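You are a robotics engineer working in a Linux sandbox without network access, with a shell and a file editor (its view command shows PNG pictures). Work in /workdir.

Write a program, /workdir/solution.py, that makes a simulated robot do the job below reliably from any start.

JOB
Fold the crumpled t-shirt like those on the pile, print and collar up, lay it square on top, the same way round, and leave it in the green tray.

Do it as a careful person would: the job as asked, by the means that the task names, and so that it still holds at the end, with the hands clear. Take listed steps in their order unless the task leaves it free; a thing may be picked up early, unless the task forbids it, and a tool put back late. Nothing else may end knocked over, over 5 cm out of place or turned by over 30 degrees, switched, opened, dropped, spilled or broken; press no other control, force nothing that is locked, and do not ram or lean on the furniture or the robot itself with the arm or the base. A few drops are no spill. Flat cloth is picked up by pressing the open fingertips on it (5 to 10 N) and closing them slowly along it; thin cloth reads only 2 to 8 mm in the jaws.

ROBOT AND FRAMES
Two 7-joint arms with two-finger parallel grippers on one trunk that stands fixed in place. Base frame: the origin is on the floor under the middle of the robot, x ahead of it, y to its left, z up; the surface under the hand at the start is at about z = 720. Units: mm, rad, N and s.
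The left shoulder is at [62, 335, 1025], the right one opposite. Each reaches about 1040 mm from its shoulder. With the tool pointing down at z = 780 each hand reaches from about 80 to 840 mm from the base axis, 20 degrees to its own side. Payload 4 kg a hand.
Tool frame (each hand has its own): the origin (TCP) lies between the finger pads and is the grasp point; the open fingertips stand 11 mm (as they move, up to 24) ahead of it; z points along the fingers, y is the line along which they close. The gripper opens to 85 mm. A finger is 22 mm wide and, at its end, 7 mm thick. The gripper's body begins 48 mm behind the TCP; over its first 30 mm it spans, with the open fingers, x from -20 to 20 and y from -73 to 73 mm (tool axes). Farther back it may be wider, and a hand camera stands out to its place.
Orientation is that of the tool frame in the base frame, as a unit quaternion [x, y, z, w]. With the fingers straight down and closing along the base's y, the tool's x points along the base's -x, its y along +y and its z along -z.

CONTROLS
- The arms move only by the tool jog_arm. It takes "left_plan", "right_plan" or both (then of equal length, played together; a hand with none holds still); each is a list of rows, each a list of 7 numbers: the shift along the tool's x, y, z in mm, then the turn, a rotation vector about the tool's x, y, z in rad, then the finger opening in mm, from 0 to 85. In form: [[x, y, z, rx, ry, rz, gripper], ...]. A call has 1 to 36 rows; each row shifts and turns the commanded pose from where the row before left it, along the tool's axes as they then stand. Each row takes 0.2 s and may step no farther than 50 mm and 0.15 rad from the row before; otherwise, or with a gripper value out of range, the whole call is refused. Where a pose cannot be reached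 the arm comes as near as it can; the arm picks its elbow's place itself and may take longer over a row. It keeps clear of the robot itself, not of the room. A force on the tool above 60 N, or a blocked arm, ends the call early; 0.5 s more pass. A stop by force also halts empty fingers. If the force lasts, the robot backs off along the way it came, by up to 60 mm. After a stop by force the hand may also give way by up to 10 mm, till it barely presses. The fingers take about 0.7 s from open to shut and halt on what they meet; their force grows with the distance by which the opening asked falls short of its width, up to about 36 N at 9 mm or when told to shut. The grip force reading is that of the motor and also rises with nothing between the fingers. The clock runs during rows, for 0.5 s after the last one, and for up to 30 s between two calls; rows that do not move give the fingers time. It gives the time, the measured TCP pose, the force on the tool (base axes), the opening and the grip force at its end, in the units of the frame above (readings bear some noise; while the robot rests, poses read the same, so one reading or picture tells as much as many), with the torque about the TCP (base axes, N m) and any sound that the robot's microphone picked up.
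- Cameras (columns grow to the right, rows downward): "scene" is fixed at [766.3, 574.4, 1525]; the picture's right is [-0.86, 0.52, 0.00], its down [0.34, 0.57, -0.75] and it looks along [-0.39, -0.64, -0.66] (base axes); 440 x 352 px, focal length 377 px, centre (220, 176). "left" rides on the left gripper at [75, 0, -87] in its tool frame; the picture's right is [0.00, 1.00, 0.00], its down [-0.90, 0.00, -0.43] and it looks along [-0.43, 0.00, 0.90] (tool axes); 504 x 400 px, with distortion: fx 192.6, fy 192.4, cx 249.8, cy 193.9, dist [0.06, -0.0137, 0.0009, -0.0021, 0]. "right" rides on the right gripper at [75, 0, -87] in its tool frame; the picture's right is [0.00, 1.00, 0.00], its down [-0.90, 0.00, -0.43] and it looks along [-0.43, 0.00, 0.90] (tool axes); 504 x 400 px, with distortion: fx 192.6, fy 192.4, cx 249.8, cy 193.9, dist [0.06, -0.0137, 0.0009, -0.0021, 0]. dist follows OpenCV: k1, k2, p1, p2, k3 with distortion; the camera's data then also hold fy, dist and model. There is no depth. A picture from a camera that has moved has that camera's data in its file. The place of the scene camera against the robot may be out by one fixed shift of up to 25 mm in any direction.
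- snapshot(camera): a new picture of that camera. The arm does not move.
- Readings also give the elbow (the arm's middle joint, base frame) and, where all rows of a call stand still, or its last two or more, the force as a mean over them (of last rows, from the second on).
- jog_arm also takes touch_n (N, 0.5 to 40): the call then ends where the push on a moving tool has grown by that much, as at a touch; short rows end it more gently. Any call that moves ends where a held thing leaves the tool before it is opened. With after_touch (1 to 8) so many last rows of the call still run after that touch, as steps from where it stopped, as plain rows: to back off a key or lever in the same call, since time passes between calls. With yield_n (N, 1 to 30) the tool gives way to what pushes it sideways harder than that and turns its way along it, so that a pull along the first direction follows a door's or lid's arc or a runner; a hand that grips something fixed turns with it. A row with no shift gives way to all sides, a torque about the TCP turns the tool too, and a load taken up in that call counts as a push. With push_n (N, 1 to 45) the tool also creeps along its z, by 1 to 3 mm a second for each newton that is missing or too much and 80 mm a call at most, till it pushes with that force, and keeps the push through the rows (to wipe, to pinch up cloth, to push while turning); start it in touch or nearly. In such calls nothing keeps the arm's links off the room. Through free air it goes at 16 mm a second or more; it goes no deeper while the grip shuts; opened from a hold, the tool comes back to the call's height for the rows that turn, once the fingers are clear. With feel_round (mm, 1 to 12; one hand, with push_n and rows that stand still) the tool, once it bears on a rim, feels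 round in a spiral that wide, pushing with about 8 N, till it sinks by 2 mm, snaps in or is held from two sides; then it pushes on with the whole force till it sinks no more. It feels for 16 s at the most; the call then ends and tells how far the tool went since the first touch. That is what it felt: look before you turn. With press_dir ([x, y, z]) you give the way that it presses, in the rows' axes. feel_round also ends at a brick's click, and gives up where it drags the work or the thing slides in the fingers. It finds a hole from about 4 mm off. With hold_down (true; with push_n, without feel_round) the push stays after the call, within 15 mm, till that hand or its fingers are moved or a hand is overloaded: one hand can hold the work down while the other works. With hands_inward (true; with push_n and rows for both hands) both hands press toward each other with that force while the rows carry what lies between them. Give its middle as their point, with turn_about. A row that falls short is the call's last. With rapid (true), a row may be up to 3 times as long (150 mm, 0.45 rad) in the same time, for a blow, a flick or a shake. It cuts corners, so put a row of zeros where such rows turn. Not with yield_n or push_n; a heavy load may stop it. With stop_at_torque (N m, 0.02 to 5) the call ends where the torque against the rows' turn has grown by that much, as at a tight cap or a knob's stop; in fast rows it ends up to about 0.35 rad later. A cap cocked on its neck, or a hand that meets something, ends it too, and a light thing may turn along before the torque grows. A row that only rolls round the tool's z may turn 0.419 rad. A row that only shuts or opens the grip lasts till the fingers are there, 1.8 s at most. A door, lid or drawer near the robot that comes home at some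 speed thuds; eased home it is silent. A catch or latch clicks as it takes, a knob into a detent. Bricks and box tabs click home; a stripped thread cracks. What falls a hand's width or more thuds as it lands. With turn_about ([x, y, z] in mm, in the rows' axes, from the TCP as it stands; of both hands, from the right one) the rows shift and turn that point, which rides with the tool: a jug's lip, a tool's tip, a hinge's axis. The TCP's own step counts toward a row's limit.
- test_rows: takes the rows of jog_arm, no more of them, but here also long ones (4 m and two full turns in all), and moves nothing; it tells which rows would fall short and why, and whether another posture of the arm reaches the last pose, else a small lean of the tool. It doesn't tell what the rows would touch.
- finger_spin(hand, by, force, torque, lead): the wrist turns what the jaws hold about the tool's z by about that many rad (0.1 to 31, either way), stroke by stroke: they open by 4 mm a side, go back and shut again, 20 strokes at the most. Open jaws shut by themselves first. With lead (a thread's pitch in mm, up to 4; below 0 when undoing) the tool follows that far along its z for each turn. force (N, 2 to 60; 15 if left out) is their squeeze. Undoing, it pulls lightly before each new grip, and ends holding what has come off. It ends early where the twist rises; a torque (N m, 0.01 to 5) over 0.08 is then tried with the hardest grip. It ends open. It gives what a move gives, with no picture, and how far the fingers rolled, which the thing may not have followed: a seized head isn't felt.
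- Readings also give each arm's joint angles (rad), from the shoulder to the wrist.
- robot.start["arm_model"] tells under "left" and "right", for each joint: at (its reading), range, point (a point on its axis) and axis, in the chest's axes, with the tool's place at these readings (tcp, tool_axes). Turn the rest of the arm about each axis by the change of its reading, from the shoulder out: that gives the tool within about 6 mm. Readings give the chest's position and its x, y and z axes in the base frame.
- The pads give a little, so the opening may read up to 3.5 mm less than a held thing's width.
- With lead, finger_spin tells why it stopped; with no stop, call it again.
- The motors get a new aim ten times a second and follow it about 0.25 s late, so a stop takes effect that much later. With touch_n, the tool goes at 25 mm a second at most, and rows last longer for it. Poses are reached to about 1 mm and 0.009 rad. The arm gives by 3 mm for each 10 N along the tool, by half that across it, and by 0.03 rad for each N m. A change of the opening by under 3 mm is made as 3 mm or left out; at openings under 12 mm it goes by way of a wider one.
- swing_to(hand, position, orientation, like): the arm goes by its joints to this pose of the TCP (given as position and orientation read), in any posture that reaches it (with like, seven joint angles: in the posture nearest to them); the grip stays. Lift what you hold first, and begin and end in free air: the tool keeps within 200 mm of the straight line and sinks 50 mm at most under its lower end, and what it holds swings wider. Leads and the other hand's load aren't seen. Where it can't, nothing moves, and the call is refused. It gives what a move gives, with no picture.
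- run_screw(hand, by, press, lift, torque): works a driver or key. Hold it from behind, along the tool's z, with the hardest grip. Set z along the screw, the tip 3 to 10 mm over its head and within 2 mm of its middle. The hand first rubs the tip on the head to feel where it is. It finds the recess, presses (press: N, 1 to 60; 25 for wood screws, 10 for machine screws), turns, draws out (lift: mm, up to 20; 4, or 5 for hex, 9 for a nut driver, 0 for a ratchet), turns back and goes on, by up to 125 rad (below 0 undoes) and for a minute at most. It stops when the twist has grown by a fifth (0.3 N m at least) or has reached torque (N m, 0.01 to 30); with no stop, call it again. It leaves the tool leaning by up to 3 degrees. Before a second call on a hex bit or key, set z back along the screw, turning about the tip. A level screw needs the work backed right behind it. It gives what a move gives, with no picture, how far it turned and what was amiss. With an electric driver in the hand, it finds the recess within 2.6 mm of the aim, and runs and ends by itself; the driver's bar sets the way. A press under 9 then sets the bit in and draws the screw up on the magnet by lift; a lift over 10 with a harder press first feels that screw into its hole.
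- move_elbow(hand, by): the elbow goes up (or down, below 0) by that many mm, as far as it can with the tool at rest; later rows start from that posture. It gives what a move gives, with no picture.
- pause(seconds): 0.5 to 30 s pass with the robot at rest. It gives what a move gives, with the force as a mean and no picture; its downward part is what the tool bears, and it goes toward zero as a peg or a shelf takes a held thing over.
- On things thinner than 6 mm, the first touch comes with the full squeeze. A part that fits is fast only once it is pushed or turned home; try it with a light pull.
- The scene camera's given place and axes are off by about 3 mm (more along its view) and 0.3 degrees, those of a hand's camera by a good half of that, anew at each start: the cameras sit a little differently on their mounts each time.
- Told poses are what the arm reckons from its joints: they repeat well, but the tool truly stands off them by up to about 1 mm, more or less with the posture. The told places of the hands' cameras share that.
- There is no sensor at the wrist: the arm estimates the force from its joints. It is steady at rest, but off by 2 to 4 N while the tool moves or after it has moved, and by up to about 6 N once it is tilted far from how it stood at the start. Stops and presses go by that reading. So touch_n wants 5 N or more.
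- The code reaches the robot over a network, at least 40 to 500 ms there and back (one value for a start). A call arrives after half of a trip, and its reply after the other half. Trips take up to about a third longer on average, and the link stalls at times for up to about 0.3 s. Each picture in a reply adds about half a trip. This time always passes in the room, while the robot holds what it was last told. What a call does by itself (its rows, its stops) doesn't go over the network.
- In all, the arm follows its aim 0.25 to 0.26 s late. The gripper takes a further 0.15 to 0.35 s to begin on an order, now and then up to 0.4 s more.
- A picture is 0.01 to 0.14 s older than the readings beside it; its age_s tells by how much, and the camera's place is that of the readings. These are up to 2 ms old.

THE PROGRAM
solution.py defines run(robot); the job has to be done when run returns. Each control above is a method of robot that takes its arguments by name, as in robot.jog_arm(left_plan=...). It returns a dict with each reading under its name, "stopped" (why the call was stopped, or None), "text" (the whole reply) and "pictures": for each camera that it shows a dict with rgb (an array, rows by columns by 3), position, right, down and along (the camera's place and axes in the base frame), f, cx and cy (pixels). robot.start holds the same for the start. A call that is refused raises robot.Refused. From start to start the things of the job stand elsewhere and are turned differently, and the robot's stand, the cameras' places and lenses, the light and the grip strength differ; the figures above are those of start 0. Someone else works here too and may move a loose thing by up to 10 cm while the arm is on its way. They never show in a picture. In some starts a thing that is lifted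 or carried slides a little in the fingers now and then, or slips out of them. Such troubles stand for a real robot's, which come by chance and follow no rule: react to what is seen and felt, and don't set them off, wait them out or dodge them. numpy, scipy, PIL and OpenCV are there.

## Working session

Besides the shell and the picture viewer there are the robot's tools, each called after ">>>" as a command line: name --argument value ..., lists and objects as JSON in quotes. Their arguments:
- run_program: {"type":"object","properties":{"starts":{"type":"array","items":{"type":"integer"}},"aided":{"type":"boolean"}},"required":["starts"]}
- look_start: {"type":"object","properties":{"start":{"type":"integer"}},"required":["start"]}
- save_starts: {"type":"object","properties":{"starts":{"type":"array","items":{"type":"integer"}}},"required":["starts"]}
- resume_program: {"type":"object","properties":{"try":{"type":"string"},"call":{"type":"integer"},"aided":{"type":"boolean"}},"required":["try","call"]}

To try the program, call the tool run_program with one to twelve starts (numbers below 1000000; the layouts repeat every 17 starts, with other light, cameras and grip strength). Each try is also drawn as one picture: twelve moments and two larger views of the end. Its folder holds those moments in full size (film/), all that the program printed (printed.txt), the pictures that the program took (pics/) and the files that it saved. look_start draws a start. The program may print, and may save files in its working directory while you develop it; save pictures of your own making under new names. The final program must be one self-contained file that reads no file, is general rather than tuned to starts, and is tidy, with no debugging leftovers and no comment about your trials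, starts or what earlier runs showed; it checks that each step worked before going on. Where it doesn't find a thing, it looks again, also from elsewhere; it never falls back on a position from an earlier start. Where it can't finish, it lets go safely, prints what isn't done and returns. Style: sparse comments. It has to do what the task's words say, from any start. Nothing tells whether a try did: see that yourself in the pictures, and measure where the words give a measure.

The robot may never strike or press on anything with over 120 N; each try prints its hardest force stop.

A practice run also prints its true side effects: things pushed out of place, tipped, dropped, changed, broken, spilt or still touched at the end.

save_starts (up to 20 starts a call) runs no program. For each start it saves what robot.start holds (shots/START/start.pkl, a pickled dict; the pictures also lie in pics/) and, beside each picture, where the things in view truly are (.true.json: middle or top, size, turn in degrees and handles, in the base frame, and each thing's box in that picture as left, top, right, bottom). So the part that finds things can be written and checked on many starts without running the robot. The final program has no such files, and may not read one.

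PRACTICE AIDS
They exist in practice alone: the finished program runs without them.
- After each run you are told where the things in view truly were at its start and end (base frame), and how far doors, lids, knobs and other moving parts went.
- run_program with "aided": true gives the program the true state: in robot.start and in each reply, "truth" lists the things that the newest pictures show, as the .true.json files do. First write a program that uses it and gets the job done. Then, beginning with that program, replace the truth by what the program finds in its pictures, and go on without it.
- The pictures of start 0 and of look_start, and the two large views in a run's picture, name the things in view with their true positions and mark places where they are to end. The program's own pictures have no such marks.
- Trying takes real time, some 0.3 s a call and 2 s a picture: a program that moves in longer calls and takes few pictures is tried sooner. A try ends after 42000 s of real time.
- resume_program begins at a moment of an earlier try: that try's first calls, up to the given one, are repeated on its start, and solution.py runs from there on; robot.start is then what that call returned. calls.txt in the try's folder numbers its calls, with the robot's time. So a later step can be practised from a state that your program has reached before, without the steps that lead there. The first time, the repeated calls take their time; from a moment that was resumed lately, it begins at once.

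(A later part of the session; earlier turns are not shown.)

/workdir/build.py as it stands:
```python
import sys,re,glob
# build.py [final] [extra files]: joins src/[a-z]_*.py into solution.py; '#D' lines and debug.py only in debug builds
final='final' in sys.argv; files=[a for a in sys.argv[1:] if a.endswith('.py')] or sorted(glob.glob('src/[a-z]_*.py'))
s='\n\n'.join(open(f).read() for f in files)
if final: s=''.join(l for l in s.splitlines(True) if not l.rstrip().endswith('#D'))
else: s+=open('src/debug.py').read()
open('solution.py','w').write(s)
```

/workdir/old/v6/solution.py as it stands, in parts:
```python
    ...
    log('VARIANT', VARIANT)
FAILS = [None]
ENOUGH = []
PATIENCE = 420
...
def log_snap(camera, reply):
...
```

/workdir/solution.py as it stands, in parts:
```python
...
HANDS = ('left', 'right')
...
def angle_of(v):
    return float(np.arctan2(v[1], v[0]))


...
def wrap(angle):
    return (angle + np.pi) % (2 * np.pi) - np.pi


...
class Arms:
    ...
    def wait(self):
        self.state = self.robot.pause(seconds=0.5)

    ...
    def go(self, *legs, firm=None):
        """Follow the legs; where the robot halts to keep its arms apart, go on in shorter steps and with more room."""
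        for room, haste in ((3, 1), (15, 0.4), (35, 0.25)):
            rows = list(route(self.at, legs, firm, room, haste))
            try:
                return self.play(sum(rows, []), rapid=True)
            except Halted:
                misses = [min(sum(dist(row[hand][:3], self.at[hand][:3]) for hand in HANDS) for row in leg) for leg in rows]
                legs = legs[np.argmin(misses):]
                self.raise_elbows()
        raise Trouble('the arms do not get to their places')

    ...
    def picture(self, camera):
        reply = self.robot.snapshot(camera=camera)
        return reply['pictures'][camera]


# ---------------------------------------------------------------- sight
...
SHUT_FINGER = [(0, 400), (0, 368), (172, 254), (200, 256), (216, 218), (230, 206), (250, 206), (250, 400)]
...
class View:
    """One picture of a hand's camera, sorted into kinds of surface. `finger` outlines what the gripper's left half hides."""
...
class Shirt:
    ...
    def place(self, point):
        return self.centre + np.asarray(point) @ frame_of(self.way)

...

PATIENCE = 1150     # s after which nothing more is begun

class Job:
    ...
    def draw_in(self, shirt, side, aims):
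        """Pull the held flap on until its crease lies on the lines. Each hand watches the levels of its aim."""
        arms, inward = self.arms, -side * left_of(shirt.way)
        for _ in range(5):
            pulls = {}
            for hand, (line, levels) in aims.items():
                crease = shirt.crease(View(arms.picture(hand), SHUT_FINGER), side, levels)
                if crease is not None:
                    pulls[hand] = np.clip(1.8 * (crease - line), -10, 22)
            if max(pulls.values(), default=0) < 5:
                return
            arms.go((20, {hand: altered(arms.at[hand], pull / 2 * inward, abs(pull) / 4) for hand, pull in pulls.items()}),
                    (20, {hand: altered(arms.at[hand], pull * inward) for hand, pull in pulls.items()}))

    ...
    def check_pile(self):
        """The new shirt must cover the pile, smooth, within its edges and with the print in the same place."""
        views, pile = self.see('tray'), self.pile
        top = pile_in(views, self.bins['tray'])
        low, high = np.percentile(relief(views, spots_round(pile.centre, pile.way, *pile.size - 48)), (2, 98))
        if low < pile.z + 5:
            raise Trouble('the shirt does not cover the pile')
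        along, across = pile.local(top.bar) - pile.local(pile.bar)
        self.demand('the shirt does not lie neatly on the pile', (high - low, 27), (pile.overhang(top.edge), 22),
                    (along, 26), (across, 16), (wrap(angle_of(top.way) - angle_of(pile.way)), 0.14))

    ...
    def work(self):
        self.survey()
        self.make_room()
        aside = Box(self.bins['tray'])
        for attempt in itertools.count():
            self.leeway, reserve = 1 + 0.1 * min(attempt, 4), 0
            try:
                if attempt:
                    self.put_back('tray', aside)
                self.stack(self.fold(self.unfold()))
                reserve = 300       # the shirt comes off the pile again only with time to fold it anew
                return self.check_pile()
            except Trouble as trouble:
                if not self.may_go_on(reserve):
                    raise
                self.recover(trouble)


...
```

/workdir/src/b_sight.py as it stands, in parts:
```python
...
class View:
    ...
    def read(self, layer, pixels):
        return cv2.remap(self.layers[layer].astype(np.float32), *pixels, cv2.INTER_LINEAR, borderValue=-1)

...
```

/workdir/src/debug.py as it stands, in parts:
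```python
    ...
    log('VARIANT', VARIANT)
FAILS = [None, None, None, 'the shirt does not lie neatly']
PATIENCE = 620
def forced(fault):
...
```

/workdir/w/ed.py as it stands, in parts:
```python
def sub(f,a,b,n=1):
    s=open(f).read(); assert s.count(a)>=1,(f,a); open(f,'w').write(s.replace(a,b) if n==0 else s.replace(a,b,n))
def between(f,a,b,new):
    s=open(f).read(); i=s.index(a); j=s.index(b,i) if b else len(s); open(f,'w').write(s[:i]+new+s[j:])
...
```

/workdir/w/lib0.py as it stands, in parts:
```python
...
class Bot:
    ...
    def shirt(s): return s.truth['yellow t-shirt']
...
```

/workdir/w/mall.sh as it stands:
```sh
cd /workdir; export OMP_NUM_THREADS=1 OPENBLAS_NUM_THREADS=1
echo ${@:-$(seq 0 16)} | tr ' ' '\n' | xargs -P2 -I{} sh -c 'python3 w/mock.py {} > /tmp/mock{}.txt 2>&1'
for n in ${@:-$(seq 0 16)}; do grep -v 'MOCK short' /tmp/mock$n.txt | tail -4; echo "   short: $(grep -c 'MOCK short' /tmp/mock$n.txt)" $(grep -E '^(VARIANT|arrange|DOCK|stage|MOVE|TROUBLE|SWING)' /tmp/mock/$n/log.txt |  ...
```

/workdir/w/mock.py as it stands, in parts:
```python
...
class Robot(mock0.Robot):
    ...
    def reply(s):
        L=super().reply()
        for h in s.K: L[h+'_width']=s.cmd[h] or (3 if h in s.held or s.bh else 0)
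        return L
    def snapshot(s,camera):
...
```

View /workdir/w/o1.png

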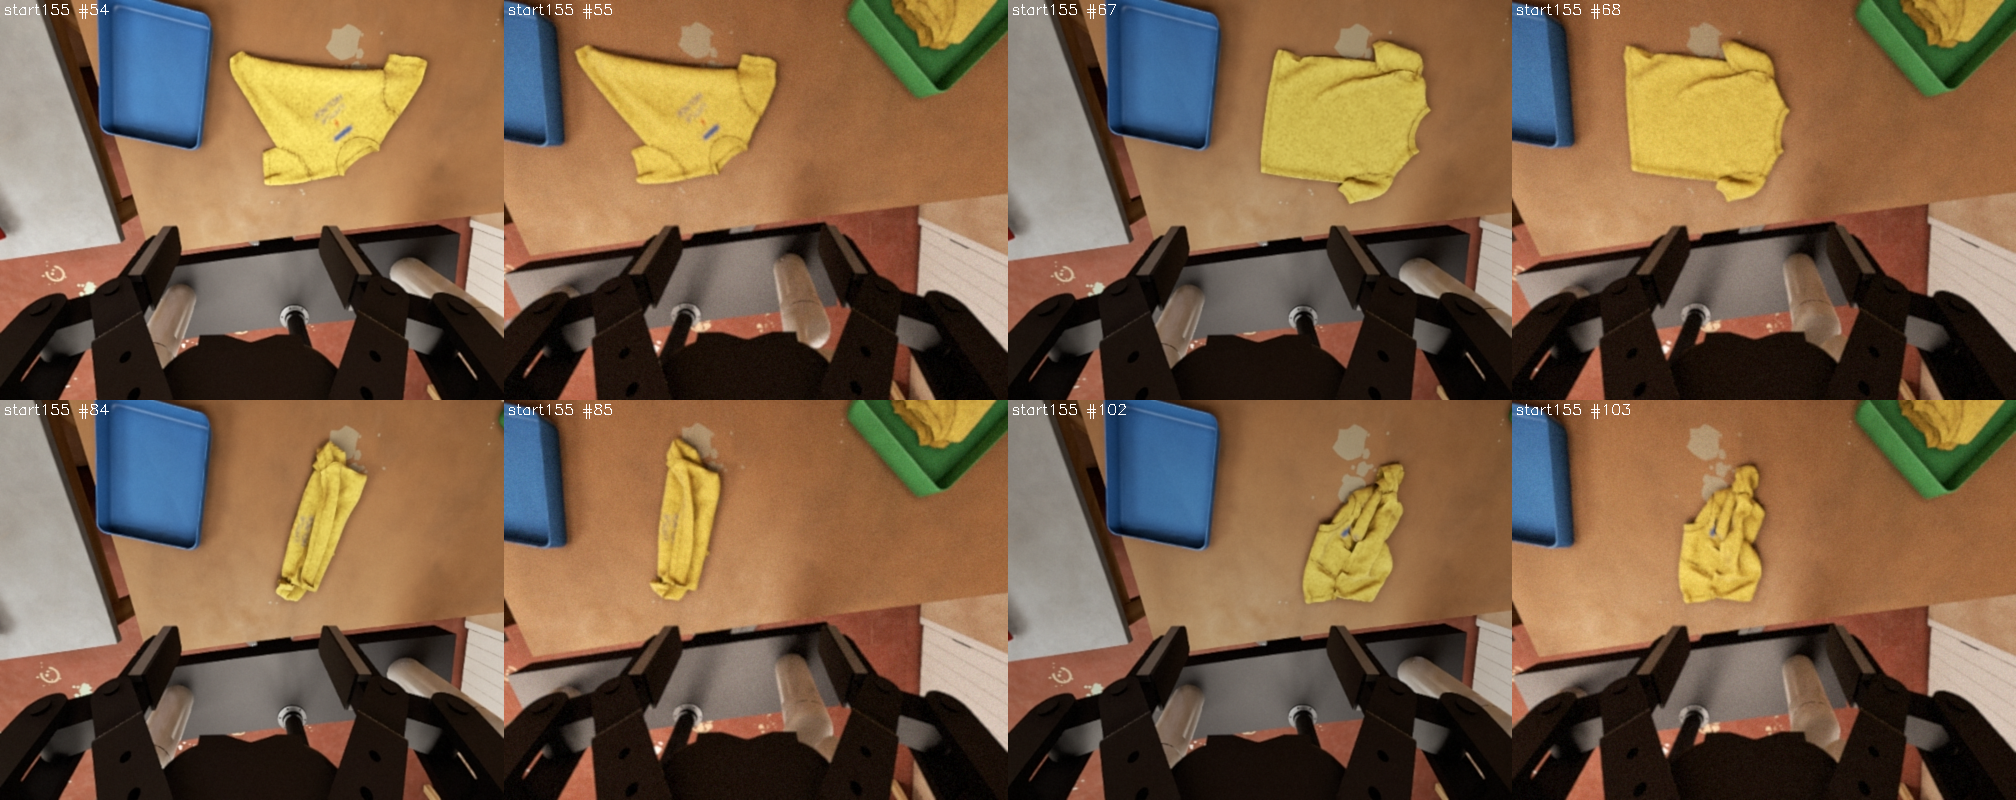

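View /workdir/runs/015_start155/film/06_145s.png

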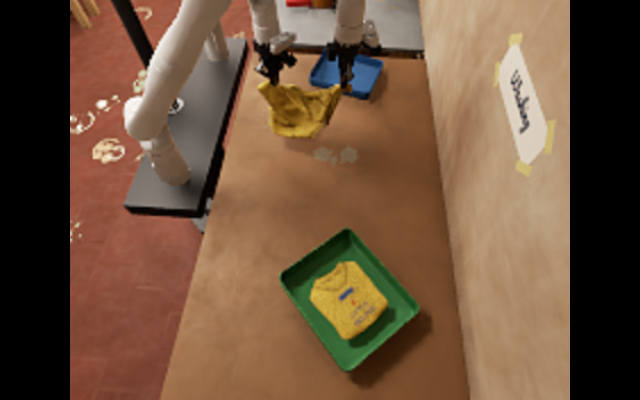

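```bash
cd /workdir; grep -c HALTED runs/01[234]_*/log.txt | grep -v ":0"; for f in $(grep -l HALTED runs/01[34]_*/log.txt); do echo == $f; grep -B6 -A3 HALTED $f | cut -c1-260 | head -24; done | head -120; cat w/S.py; cat w/mock0.py
```

```text
runs/012_start107/log.txt:2
runs/012_start111/log.txt:2
runs/013_start121/log.txt:2
runs/013_start126/log.txt:2
runs/014_start138/log.txt:1
runs/014_start141/log.txt:1
runs/014_start149/log.txt:1
== runs/013_start121/log.txt
 . t112.4 dt1.6 r44 n5 r[632 16 720 -0.81 l0.00 e3 F4,2,5 w2.4 g15 el38] l[378 56 720 -2.67 l0.00 e3 F-1,5,9 w1.9 g9 el52] 
  joints 0.54 0.75 -0.24 1.95 0.38 0.48 1.60 | 0.65 1.17 0.30 0.87 -0.30 1.14 -1.21 |
pinched 2.40 1.90 15 9
 . t115.4 dt3.0 r67 n36 l[386 90 732 -2.68 l0.00 e431 F0,-1,-3 w1.9 g9 el78] r[644 44 732 -0.83 l0.00 e454 F2,1,-1 w2.4 g15 el249] 
  joints 0.84 0.54 -0.33 0.85 0.17 1.77 1.60 | 0.33 0.65 0.28 0.62 -0.21 1.88 -0.99 |
    > left hand out of reach, approached as far as the arm can: row 10 (row 10: the arm would meet the other arm; short by 44.0 mm and 0.035 rad)
HALTED
 . t116.9 dt1.5 r35 n36 l[352 -99 893 -2.68 l0.00 e227 F1,-1,-0 w1.9 g9 el25] r[611 -145 893 -0.83 l0.00 e231 F2,1,-0 w2.4 g14 el33] 
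  joints 0.89 0.60 -0.32 0.74 0.18 1.82 1.57 | 0.31 0.67 0.27 0.60 -0.23 1.89 -0.99 |
    > left hand out of reach, approached as far as the arm can: row 2 (row 2: the arm would meet the other arm; short by 18.0 mm and 0.052 rad)
HALTED
 . t128.1 dt11.2 r215 n36 l[332 -216 994 -2.68 l0.18 e1 F1,-0,-1 w1.9 g10 el57] r[590 -262 994 -0.83 l0.18 e1 F3,-2,-2 w2.4 g16 el2] 
  joints 0.92 0.65 -0.43 1.10 0.33 1.27 1.36 | 0.05 0.65 0.03 1.04 -0.16 1.55 -0.84 |
 . t135.9 dt7.8 r159 n36 l[375 26 784 -2.68 l0.00 e1 F2,-1,-1 w1.9 g10 el73] r[633 -19 784 -0.83 l0.00 e2 F0,0,0 w2.4 g15 el8] 
== runs/013_start126/log.txt
 . t187.2 dt2.6 r123 n5 r[625 -27 720 -0.53 l0.00 e4 F-0,2,5 w3.2 g10 el76] l[500 157 720 -1.35 l0.00 e3 F-5,-0,7 w2.9 g10 el64] 
  joints 0.18 0.83 -0.30 1.76 0.39 0.61 0.65 | 0.70 1.12 0.51 1.05 -0.52 1.08 -0.73 |
pinched 3.20 2.90 10 10
 . t195.7 dt8.5 r436 n32 l[472 -84 732 -0.20 l0.09 e179 F-1,2,1 w2.9 g9 el229] r[697 -44 732 0.62 l0.08 e172 F-1,1,-5 w3.2 g9 el129] 
  joints 0.09 0.76 -0.89 1.68 0.69 1.01 -1.01 | 0.68 1.10 0.33 0.64 -0.35 1.27 0.15 |
    > left hand out of reach, approached as far as the arm can: row 26 (row 26: the arm would meet the other arm; short by 6.0 mm and 0.0 rad)
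HALTED
ELBOW left 45
 . t196.9 dt1.2 r47 n1 l[447 53 844 -0.20 l0.03 e0 F-1,1,0 w2.9 g10 el148] r[671 87 841 0.62 l0.17 e0 F-1,0,-5 w3.2 g9 el30] 
  joints 0.10 0.74 -0.85 1.68 0.65 1.00 -0.98 | 0.68 1.10 0.33 0.64 -0.35 1.27 0.15 |
--
  pic 35 scene
  truth centre=590 20 732 corners=397 151 732 449 -79 729 716 -46 732 750 90 734 top_z=767 own_corners=392 132 723 462 -83 737 715 -37 721 562 -55 721 lies_open=0.47 neck=740 0.00 731
carried 3.20 2.90
 . t204.3 dt3.9 r105 n5 l[478 -118 842 -0.20 l0.15 e95 F-2,1,-1 w32.6 g0 el112] r[703 -79 842 0.62 l0.13 e52 F0,1,0 w33.3 g0 el46] 
  joints 0.58 0.95 -0.45 1.40 0.55 0.79 -1.01 | 0.41 1.18 0.30 0.60 -0.38 1.41 0.40 |
    > left hand out of reach, approached as far as the arm can: row 4 (row 4: the arm would meet the other arm; short by 45.0 mm and 0.0 rad)
HALTED
ELBOW left 16
 . t205.8 dt1.5 r4 n1 l[475 -107 747 -0.20 l0.13 e0 F-1,1,-0 w32.6 g0 el48] r[701 -72 791 0.62 l0.10 e0 F0,1,0 w33.3 g0 el26] 
  joints 0.69 0.92 -0.24 1.40 0.32 0.74 -0.85 | 0.41 1.18 0.30 0.60 -0.38 1.41 0.40 |
== runs/014_start138/log.txt
 . t109.7 dt1.7 r78 n5 r[629 9 720 -0.85 l0.00 e3 F3,2,4 w2.8 g34 el44] l[386 54 720 -2.70 l0.00 e2 F-3,5,11 w2.4 g6 el44] 
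  joints 0.56 0.76 -0.20 1.92 0.30 0.50 1.73 | 0.66 1.15 0.34 0.91 -0.35 1.12 -1.22 |
pinched 2.80 2.40 34 6.00
 . t113.4 dt3.7 r142 n35 l[390 89 732 -2.70 l0.00 e425 F-1,1,1 w2.4 g7 el77] r[639 45 732 -0.84 l0.00 e433 F1,-0,-1 w2.8 g34 el246] 
  joints 0.80 0.54 -0.32 0.85 0.17 1.78 1.66 | 0.34 0.65 0.03 0.61 -0.02 1.81 -1.17 |
    > left hand out of reach, approached as far as the arm can: row 9 (row 9: the arm would meet the other arm; short by 11.0 mm and 0.0 rad)
HALTED
 . t123.2 dt9.8 r277 n36 l[359 -90 884 -2.70 l0.00 e1 F-2,-1,0 w2.4 g6 el64] r[608 -133 884 -0.84 l0.00 e2 F1,-0,1 w2.8 g34 el2] 
  joints 0.71 0.65 -0.40 1.46 0.26 1.09 1.53 | 0.35 0.76 0.03 1.18 -0.02 1.20 -1.18 |
 . t127.2 dt4.0 r112 n17 l[390 89 732 -2.70 l0.00 e2 F-2,-2,2 w2.4 g6 el65] r[639 45 732 -0.84 l0.00 e5 F-1,-2,-1 w2.8 g34 el2] 
== runs/014_start141/log.txt
 . t197.4 dt1.6 r61 n5 r[597 -260 720 0.22 l0.00 e3 F1,-3,3 w3.3 g10 el73] l[379 -218 720 -0.60 l0.00 e3 F-0,-4,1 w2.2 g15 el9] 
  joints 1.07 1.07 0.08 1.08 -0.09 0.99 -0.39 | 0.36 0.92 0.40 1.52 -0.45 0.79 0.45 |
pinched 3.30 2.20 10 15
 . t202.6 dt5.2 r212 n32 l[380 -224 732 -0.58 l0.00 e185 F-0,-2,-1 w2.2 g15 el129] r[604 -264 732 0.24 l0.00 e223 F-0,1,-3 w3.3 g9 el112] 
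  joints 1.42 1.00 1.11 0.91 -0.86 1.58 -0.04 | 0.17 0.62 0.13 1.21 -0.12 1.35 0.19 |
    > left hand out of reach, approached as far as the arm can: row 4 (row 4: the arm would meet the other arm; short by 40.0 mm and 0.035 rad)
HALTED
ELBOW left 54
 . t204.8 dt2.2 r63 n1 l[378 -217 916 -0.60 l0.02 e1 F1,-1,-0 w2.2 g15 el49] r[596 -261 955 0.22 l0.05 e0 F0,-1,-0 w3.3 g10 el14] 
  joints 1.21 0.86 0.43 0.92 -0.33 1.40 -0.28 | 0.17 0.62 0.13 1.21 -0.12 1.35 0.19 |
== runs/014_start149/log.txt
 . t628.0 dt1.6 r34 n5 r[747 -112 720 -0.35 l0.06 e4 F-4,-4,8 w2.4 g9 el25] l[583 30 720 -1.17 l0.00 e2 F-3,-2,5 w2.4 g11 el68] 
  joints 0.35 1.05 -0.37 1.21 0.40 0.95 0.39 | 0.39 1.29 0.31 0.57 -0.28 1.26 -0.58 |
pinched 2.40 2.40 9 11
 . t637.4 dt9.4 r218 n33 l[540 -102 732 -0.45 l0.06 e76 F1,1,1 w2.4 g12 el192] r[764 -103 732 0.37 l0.13 e69 F0,-0,0 w2.4 g9 el49] 
  joints 0.24 1.16 -1.02 1.19 0.97 1.25 -0.78 | 0.40 1.19 0.13 0.64 -0.16 1.13 0.06 |
    > left hand out of reach, approached as far as the arm can: row 30 (row 30: the arm would meet the other arm; short by 4.0 mm and 0.0 rad)
HALTED
ELBOW left 81
 . t638.4 dt1.0 r23 n1 l[540 -43 778 -0.45 l0.03 e0 F1,0,2 w2.4 g11 el174] r[762 -47 772 0.37 l0.19 e1 F-1,-1,-0 w2.4 g9 el9] 
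  joints 0.25 1.14 -0.98 1.19 0.94 1.23 -0.76 | 0.40 1.19 0.13 0.64 -0.16 1.13 0.06 |
import glob,sys,os
sys.path.insert(0,'/workdir/w')
for f in sorted(glob.glob('/workdir/src/[a-z]_*.py'))+['/workdir/src/debug.py']: exec(compile(open(f).read(),f,'exec'))
from cam import load,ortho
def log(*a): print(*[_f(x) if isinstance(x, (np.ndarray, float, np.floating)) else x for x in a])
def rgbmap(p,z): return ortho(p,ORIGIN[0]-CELL,ORIGIN[0]+CELL*(GRID.shape[0]-1),ORIGIN[1]-CELL,ORIGIN[1]+CELL*(GRID.shape[1]-1),CELL,z)[::-1,::-1].copy()
def draw(im,pts,col,closed=True):
    if pts is not None: cv2.polylines(im,[np.round((np.asarray(pts)-ORIGIN)/CELL*16).astype('i4')[:,::-1]],closed,col,1,cv2.LINE_AA,4)
def dot(im,p,col,r=3): cv2.circle(im,tuple(int(v) for v in np.round((np.asarray(p)[:2]-ORIGIN)/CELL)[::-1]),r,col,1)
def crop(im,c,hx,hy,scale=1,label=''):
    i,j=np.round((np.asarray(c)-ORIGIN)/CELL).astype(int)+400; P=np.pad(im,((400,400),(400,400),(0,0))); a,b=int(hx/CELL),int(hy/CELL)
    o=cv2.resize(P[i-a:i+a,j-b:j+b][::-1,::-1],None,fx=scale,fy=scale,interpolation=cv2.INTER_CUBIC if scale>1 else cv2.INTER_AREA)
    for k,l in enumerate(label.split('\n')): cv2.putText(o,l,(3,13+13*k),0,.42,(255,255,255))
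    return o
def tile(T,cols,out):
    T=list(T)
    while len(T)%cols: T.append(T[0]*0)
    cv2.imwrite(out,np.vstack([np.hstack(T[i:i+cols]) for i in range(0,len(T),cols)])[:,:,::-1])
import sys,pickle,json,runpy,os,copy; sys.path.insert(0,'/workdir/w')
from kin import *
class Robot:
    class Refused(Exception): pass
    def __init__(s,n):
        s.start=pickle.load(open(f'/workdir/shots/{n}/start.pkl','rb')); s.K={h:Kin(s.start,h) for h in ('left','right')}; s.q={h:s.K[h].at for h in s.K}
        s.truth=sum([json.load(open(f'/workdir/shots/{n}/pics/000_{c}.true.json'))['things'] for c in ('scene','left','right')],[])
        s.start['truth']=s.truth; s.t=0; s.w={'left':85,'right':85}
    def reply(s):
        L={'t':round(s.t,1),'stopped':None,'text':'','pictures':{}}
        for h in s.K:
            p,R,P,_=s.K[h].fk(s.q[h]); L.update({h+'_position':p.round(1).tolist(),h+'_orientation':Rot.from_matrix(R).as_quat().tolist(),h+'_contact_force':[0,0,0],h+'_width':max(4,s.w[h]),h+'_grip_force':0,h+'_joint angles':s.q[h].tolist(),h+'_elbow':P[3].tolist()})
        return L
    def jog_arm(s,left_plan=None,right_plan=None,rapid=False,**kw):
        if left_plan and right_plan: assert len(left_plan)==len(right_plan)
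        for h,P in (('left',left_plan),('right',right_plan)):
            if not P: continue
            assert len(P)<=36; json.dumps(P)
            p,R,_,_=s.K[h].fk(s.q[h]); k=3 if rapid else 1; worst=0
            for r in P:
                assert np.linalg.norm(r[:3])<=50*k and np.linalg.norm(r[3:6])<=(.419 if abs(r[3])+abs(r[4])<1e-9 and k==1 else .15*k) and 0<=r[6]<=85,r
                p=p+R@np.array(r[:3]); R=R@rv(r[3:6]); s.q[h],e,a,_=s.K[h].ik(s.q[h],p,R,6); worst=max(worst,e+300*a); s.w[h]=r[6]
            if worst>3: print('MOCK short',h,round(worst),p.round(),s.q[h].round(2))
        s.t+=.2*len(left_plan or right_plan)+.7
        return s.reply()
    def move_elbow(s,hand,by):
        K=s.K[hand]; q=s.q[hand]; p,R,P,A=K.fk(q); z0=P[3,2]
        for _ in range(60):
            p0,_,P,A=K.fk(q); J=np.vstack([np.cross(A,p0-P).T/300,A.T]); n=np.linalg.svd(J)[2][-1]
            c=[K.ik(q+d*n,p,R,2)[0] for d in (.03,-.03)]; z=[K.fk(x)[2][3,2] for x in c]
            if max(z)<=P[3,2] or P[3,2]>z0+by: break
            q=c[int(np.argmax(z))]
        s.q[hand]=q; s.t+=1.5; return s.reply()
    def swing_to(s,hand,position,orientation,like):
        json.dumps([position,orientation,like]); s.q[hand]=s.K[hand].ik(np.array(like),np.array(position),Rot.from_quat(orientation).as_matrix(),60)[0]; s.t+=4; return s.reply()
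    def pause(s,seconds): s.t+=seconds; return s.reply()
    def snapshot(s,camera):
        s.t+=.3
        x=[t for t in s.truth if t['name']=='yellow t-shirt']
        h=max(s.K,key=lambda h:(s.w[h]<10,s.K[h].fk(s.q[h])[0][2])); p=s.K[h].fk(s.q[h])[0]
        for t in x:
            if s.w[h]<10: t['own_corners']=(p+np.array([[30,40,-200],[0,-40,-250],[0,0,-300],[-40,0,-280]])).tolist()
            else: t['own_corners']=[[400,150,724],[400,-150,724],[700,-200,724],[700,200,724]]
        return {'stopped':None,'text':'','pictures':{camera:s.start['pictures'][camera]},'truth':s.truth}
if __name__=='__main__':
    os.makedirs('/tmp/mock',exist_ok=True); os.chdir('/tmp/mock')
    for n in sys.argv[1:]:
        r=Robot(int(n)); runpy.run_path('/workdir/solution.py')['run'](r); print('start',n,'mock time',round(r.t,1))
```

```bash
cd /workdir; python3 w/t21.py runs/013_* runs/014_* 2>&1 | sed 's/table.*| pile/pile/' | cut -c1-200; cat w/ed.py
```

```text
tart121 pile (-101, -82) (  76,-102) (  88,  72) ( -94,  72) z 779 772 774 786 | neck (  75,   4) top 802.0 | -5.75 -4.53 178 175 -6.33 6.92 -0.01 | mypile (   2,  -2)
tart125 pile ( -92, -86) (  92, -94) (  99,  79) (-101,  67) z 775 775 771 785 | neck (  69,  -0) top 799.0 | 0.51 -3.68 191 172 -14 -3.18 -0.01 | mypile (   2,  -2)
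tart126 pile ( -79, -88) (  93, -88) (  82,  92) ( -85,  74) z 769 772 772 784 | neck (  88, -10) top 805.0 | 1.62 -1.28 172 162 13 -6.85 0.04 | mypile (   2,  -3)
tart127 pile ( -80, -96) (  89, -94) (  94,  84) ( -86,  79) z 769 770 765 777 | neck (  86,   1) top 799.0 | 3.06 -3.24 180 177 13 -1.78 0.02 | mypile (   1,  -5)
tart128 pile ( -86, -87) (  83, -87) (  84,  92) ( -89,  70) z 781 765 789 779 | neck (  91,  14) top 800.0 | -0.08 5.46 185 167 7.52 8.72 0.02 | mypile (  -0,  -1)
tart129 pile ( -84, -87) (  91, -92) (  88,  90) ( -89,  71) z 773 764 760 779 | neck (  79,   8) top 804.0 | 1.55 -2.30 177 173 0.46 6.14 0.05 | mypile (  -2,  -2)
tart131 pile ( -91, -97) (  85, -95) (  78,  84) ( -98,  70) z 775 777 764 782 | neck (  80,   3) top 799.0 | -2.92 -5.01 179 179 8.07 -0.67 -0.02 | mypile (  -4,  -7)
tart132 pile ( -88, -88) (  98, -89) (  92,  87) ( -92,  66) z 782 769 772 789 | neck (  78,  -6) top 798.0 | 1.18 -15 181 188 0.77 -5.93 0.06 | mypile (   2,  -8)
tart133 pile ( -88, -89) (  96, -98) (  94,  94) ( -92,  71) z 785 763 754 783 | neck (  82,  -1) top 797.0 | 1.57 2.09 178 183 4.49 0.37 0.00 | mypile (  -1,  -3)
tart134 pile (-101, -97) (  79, -92) (  76,  84) ( -99,  75) z 773 775 777 781 | neck (  72,  -7) top 798.0 | -8.91 -1.78 180 178 1.17 -8.17 -0.03 | mypile (  -2,  -5)
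tart136 pile ( -88, -88) (  87, -87) (  80,  92) ( -91,  73) z 782 771 766 785 | neck (  90,  -4) top 799.0 | 1.22 -2.99 184 176 13 -2.80 -0.01 | mypile (   0,  -1)
tart137 pile ( -90, -98) (  88, -84) (  76,  79) (-102,  66) z 776 780 781 791 | neck (  84,  -1) top 796.0 | -2.18 -3.40 189 165 23 2.54 0.04 | mypile (  -1,  -4)
tart138 pile ( -97, -83) (  78, -96) (  85,  81) ( -87,  75) z 777 775 764 774 | neck (  79, -19) top 798.0 | -2.63 -3.41 188 174 5.41 -11 -0.01 | mypile (  -2,  -1)
tart139 pile ( -94, -90) (  91, -96) (  98,  84) ( -93,  76) z 779 761 762 781 | neck (  81, -17) top 807.0 | -1.88 -3.13 188 186 -5.29 -8.36 -0.07 | mypile (   1,  -2)
tart140 pile ( -97, -89) (  65, -99) (  72,  97) ( -95,  84) z 780 772 787 773 | neck (  86,   6) top 798.0 | -4.81 2.56 181 192 11 1.77 -0.03 | mypile (  -1,  -3)
tart141 pile ( -89, -85) (  76, -99) (  87,  89) ( -89,  72) z 777 765 768 775 | neck (  90,  -1) top 804.0 | 0.41 -0.06 178 175 12 -4.42 -0.05 | mypile (   1,  -3)
tart142 pile ( -89, -74) (  89, -89) (  92,  84) ( -77,  82) z 778 768 764 786 | neck (  92, -15) top 800.0 | 5.66 0.96 181 166 15 0.61 -0.05 | mypile (   3,  -3)
tart143 pile ( -85, -94) (  84, -92) (  85,  88) ( -93,  79) z 773 764 763 784 | neck (  90,   9) top 795.0 | 2.19 -0.02 184 179 14 6.03 0.03 | mypile (  -0,  -3)
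tart145 pile ( -78, -88) (  93, -86) (  79,  98) ( -86,  72) z 775 785 789 787 | neck (  94,   7) top 798.0 | 6.72 6.48 179 173 21 7.00 -0.01 | mypile (   1,  -1)
tart147 pile ( -85, -88) (  96, -90) (  91,  97) ( -81,  80) z 781 765 763 780 | neck (  93,  -9) top 797.0 | 4.13 -3.53 181 187 11 -6.51 0.00 | mypile (  -3,   0)
tart149 pile ( -93, -73) (  77, -97) (  87,  82) ( -80,  85) z 777 778 774 778 | neck (  92, -12) top 799.0 | 2.29 -3.62 180 169 17 -4.23 -0.05 | mypile (   1,  -1)
tart152 pile ( -95, -86) (  88, -86) (  88,  94) ( -90,  86) z 774 770 761 779 | neck (  83,   4) top 801.0 | -0.18 4.65 180 182 8.00 3.65 -0.01 | mypile (  -2,  -3)
tart152 pile ( -85, -92) (  93, -82) (  81,  94) ( -86,  76) z 774 777 774 780 | neck (  94,  -4) top 797.0 | 4.62 2.15 182 181 18 -5.50 0.01 | mypile (  -2,  -4)
def sub(f,a,b,n=1):
    s=open(f).read(); assert s.count(a)>=1,(f,a); open(f,'w').write(s.replace(a,b) if n==0 else s.replace(a,b,n))
def between(f,a,b,new):
    s=open(f).read(); i=s.index(a); j=s.index(b,i) if b else len(s); open(f,'w').write(s[:i]+new+s[j:])
A,B,C,D,E,G='src/a_base.py','src/b_sight.py','src/c_shirt.py','src/d_plan.py','src/e_job.py','src/debug.py'
```

```bash
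cd /workdir; python3 - <<'E'
import re,glob
for f in sorted(glob.glob('runs/01[34]_*/log.txt')):
    L=re.findall(r' \. t([\d.]+) dt([\d.]+) r(\d+)',open(f).read()); R=sum(int(x[2]) for x in L); print(f[5:17],L[-1][0],R,'%.1f'%(R/float(L[-1][0])),end=' | ')
E
grep -n "picture(" src/*.py
```

```text
013_start121 307.2 4677 15.2 | 013_start122 506.4 7261 14.3 | 013_start125 378.5 5710 15.1 | 013_start126 485.4 6768 13.9 | 013_start127 290.2 4161 14.3 | 013_start128 576.2 7496 13.0 | 013_start129 343.1 5009 14.6 | 013_start131 287.6 4172 14.5 | 013_start132 524.2 7213 13.8 | 013_start133 251.7 3604 14.3 | 013_start134 314.4 5068 16.1 | 013_start135 455.5 6058 13.3 | 014_start136 265.0 4033 15.2 | 014_start137 447.9 6578 14.7 | 014_start138 301.7 4335 14.4 | 014_start139 330.8 4597 13.9 | 014_start140 670.0 8754 13.1 | 014_start141 404.3 5495 13.6 | 014_start142 261.8 3975 15.2 | 014_start143 315.0 4743 15.1 | 014_start145 299.4 4247 14.2 | 014_start147 272.4 3987 14.6 | 014_start149 674.6 10519 15.6 | 014_start152 676.6 8927 13.2 | src/a_base.py:302:    def picture(self, camera):
src/e_job.py:23:        return [View(self.arms.picture(hand)) for hand in HANDS]
src/e_job.py:32:            views.append(View(self.arms.picture(hand)))
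src/e_job.py:124:        self.arms.picture('scene')  #D
src/e_job.py:343:                crease = shirt.crease(View(arms.picture(hand), SHUT_FINGER), side, levels)
src/e_job.py:423:        self.arms.picture('scene')  #D
```

```bash
cd /workdir; python3 - <<'E'
exec(open('w/ed.py').read())
between(A,"    def picture(self, camera):",None,'''    def pictures(self, *cameras):
        """New pictures, taken with the hands at rest, since a picture is older than the place told with it."""
        self.wait()
        return [log_snap(camera, self.robot.snapshot(camera=camera)) for camera in cameras]  #D
        return [self.robot.snapshot(camera=camera)['pictures'][camera] for camera in cameras]
''')
sub(A,"((3, 1), (15, 0.4), (35, 0.25))","((3, 1), (15, 0.4), (35, 0.25), (55, 0.25))")
sub(E,"return [View(self.arms.picture(hand)) for hand in HANDS]","return [View(picture) for picture in self.arms.pictures(*HANDS)]")
sub(E,"views.append(View(self.arms.picture(hand)))","views.append(View(*self.arms.pictures(hand)))")
sub(E,"self.arms.picture('scene')  #D","log_snap('scene', self.arms.robot.snapshot(camera='scene'))  #D",0)
sub(E,"""            for hand, (line, levels) in aims.items():
                crease = shirt.crease(View(arms.picture(hand), SHUT_FINGER), side, levels)""","""            for (hand, (line, levels)), picture in zip(aims.items(), arms.pictures(*aims)):
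                crease = shirt.crease(View(picture, SHUT_FINGER), side, levels)""")
sub(E,"PATIENCE = 1150 ","PATIENCE = 1400 ")
sub(E,"reserve = 300  ","reserve = 350  ")
sub(E,"""                    (along, 26), (across, 16), (wrap(angle_of(top.way) - angle_of(pile.way)), 0.14))""",
"""                    (top.size - pile.size, 18), (along, 26), (across, 16),
                    (wrap(angle_of(top.way) - angle_of(pile.way)), 0.14))""")
sub(E,"The new shirt must cover the pile, smooth, within its edges and with the print in the same place.","The new shirt must cover the pile, smooth, of its size, within its edges and with the print in the same place.")
sub(G,"FAILS = [None, None, None, 'the shirt does not lie neatly']\nPATIENCE = 620","FAILS = [None]\nPATIENCE = 800")
s=open(G).read().rstrip('\n')+"\n    return reply['pictures'][camera]\n"; open(G,'w').write(s)
E
rm -rf /tmp/variants; python3 build.py; PAT=600 LAX=4 bash w/mall.sh 0 5; python3 build.py final; diff solution.py old/v8/solution.py; python3 build.py
```

```text
layout 0 sim 222 real 40 cloth in pile frame [-109.  -95.] [ 86. 107.] gap 62 basket off [ 0. -0.] [ 0. -0.] MB 234
   short: 0 VARIANT {'fail': None},arrange 68 24,stage 70 200 460 0.00 -1.57 tray 0.00 0.00,tip,ends,shoulders,hem,DOCK 400 -200 -0.80,
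Trying again: the shirt does not lie neatly on the pile.
layout 5 sim 398 real 59 cloth in pile frame [ -90. -103.] [ 88. 114.] gap 86 basket off [ 0. -0.] [-0.  0.] MB 251
   short: 0 VARIANT {'fail': None},arrange 94 22,stage 0.00 110 520 -84 -1.75 tray 0.00 0.00,tip,ends,shoulders,DOCK 440 -340 0.80,TROUBLE the shirt does not lie neatly on the pile,pile,tip,ends,shoulders,DOCK 440 -320 0.80,
253c253
<         for room, haste in ((3, 1), (15, 0.4), (35, 0.25), (55, 0.25)):
---
>         for room, haste in ((3, 1), (15, 0.4), (35, 0.25)):
298,301c298,300
<     def pictures(self, *cameras):
<         """New pictures, taken with the hands at rest, since a picture is older than the place told with it."""
<         self.wait()
<         return [self.robot.snapshot(camera=camera)['pictures'][camera] for camera in cameras]
---
>     def picture(self, camera):
>         reply = self.robot.snapshot(camera=camera)
>         return reply['pictures'][camera]
975c974
< PATIENCE = 1400     # s after which nothing more is begun
---
> PATIENCE = 1150     # s after which nothing more is begun
995c994
<         return [View(picture) for picture in self.arms.pictures(*HANDS)]
---
>         return [View(self.arms.picture(hand)) for hand in HANDS]
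1004c1003
<             views.append(View(*self.arms.pictures(hand)))
---
>             views.append(View(self.arms.picture(hand)))
1301,1302c1300,1301
<             for (hand, (line, levels)), picture in zip(aims.items(), arms.pictures(*aims)):
<                 crease = shirt.crease(View(picture, SHUT_FINGER), side, levels)
---
>             for hand, (line, levels) in aims.items():
>                 crease = shirt.crease(View(arms.picture(hand), SHUT_FINGER), side, levels)
1374c1373
<         """The new shirt must cover the pile, smooth, of its size, within its edges and with the print in the same place."""
---
>         """The new shirt must cover the pile, smooth, within its edges and with the print in the same place."""
1382,1383c1381
<                     (top.size - pile.size, 18), (along, 26), (across, 16),
<                     (wrap(angle_of(top.way) - angle_of(pile.way)), 0.14))
---
>                     (along, 26), (across, 16), (wrap(angle_of(top.way) - angle_of(pile.way)), 0.14))
1401c1399
<                 reserve = 350       # the shirt comes off the pile again only with time to fold it anew
---
>                 reserve = 300       # the shirt comes off the pile again only with time to fold it anew
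```

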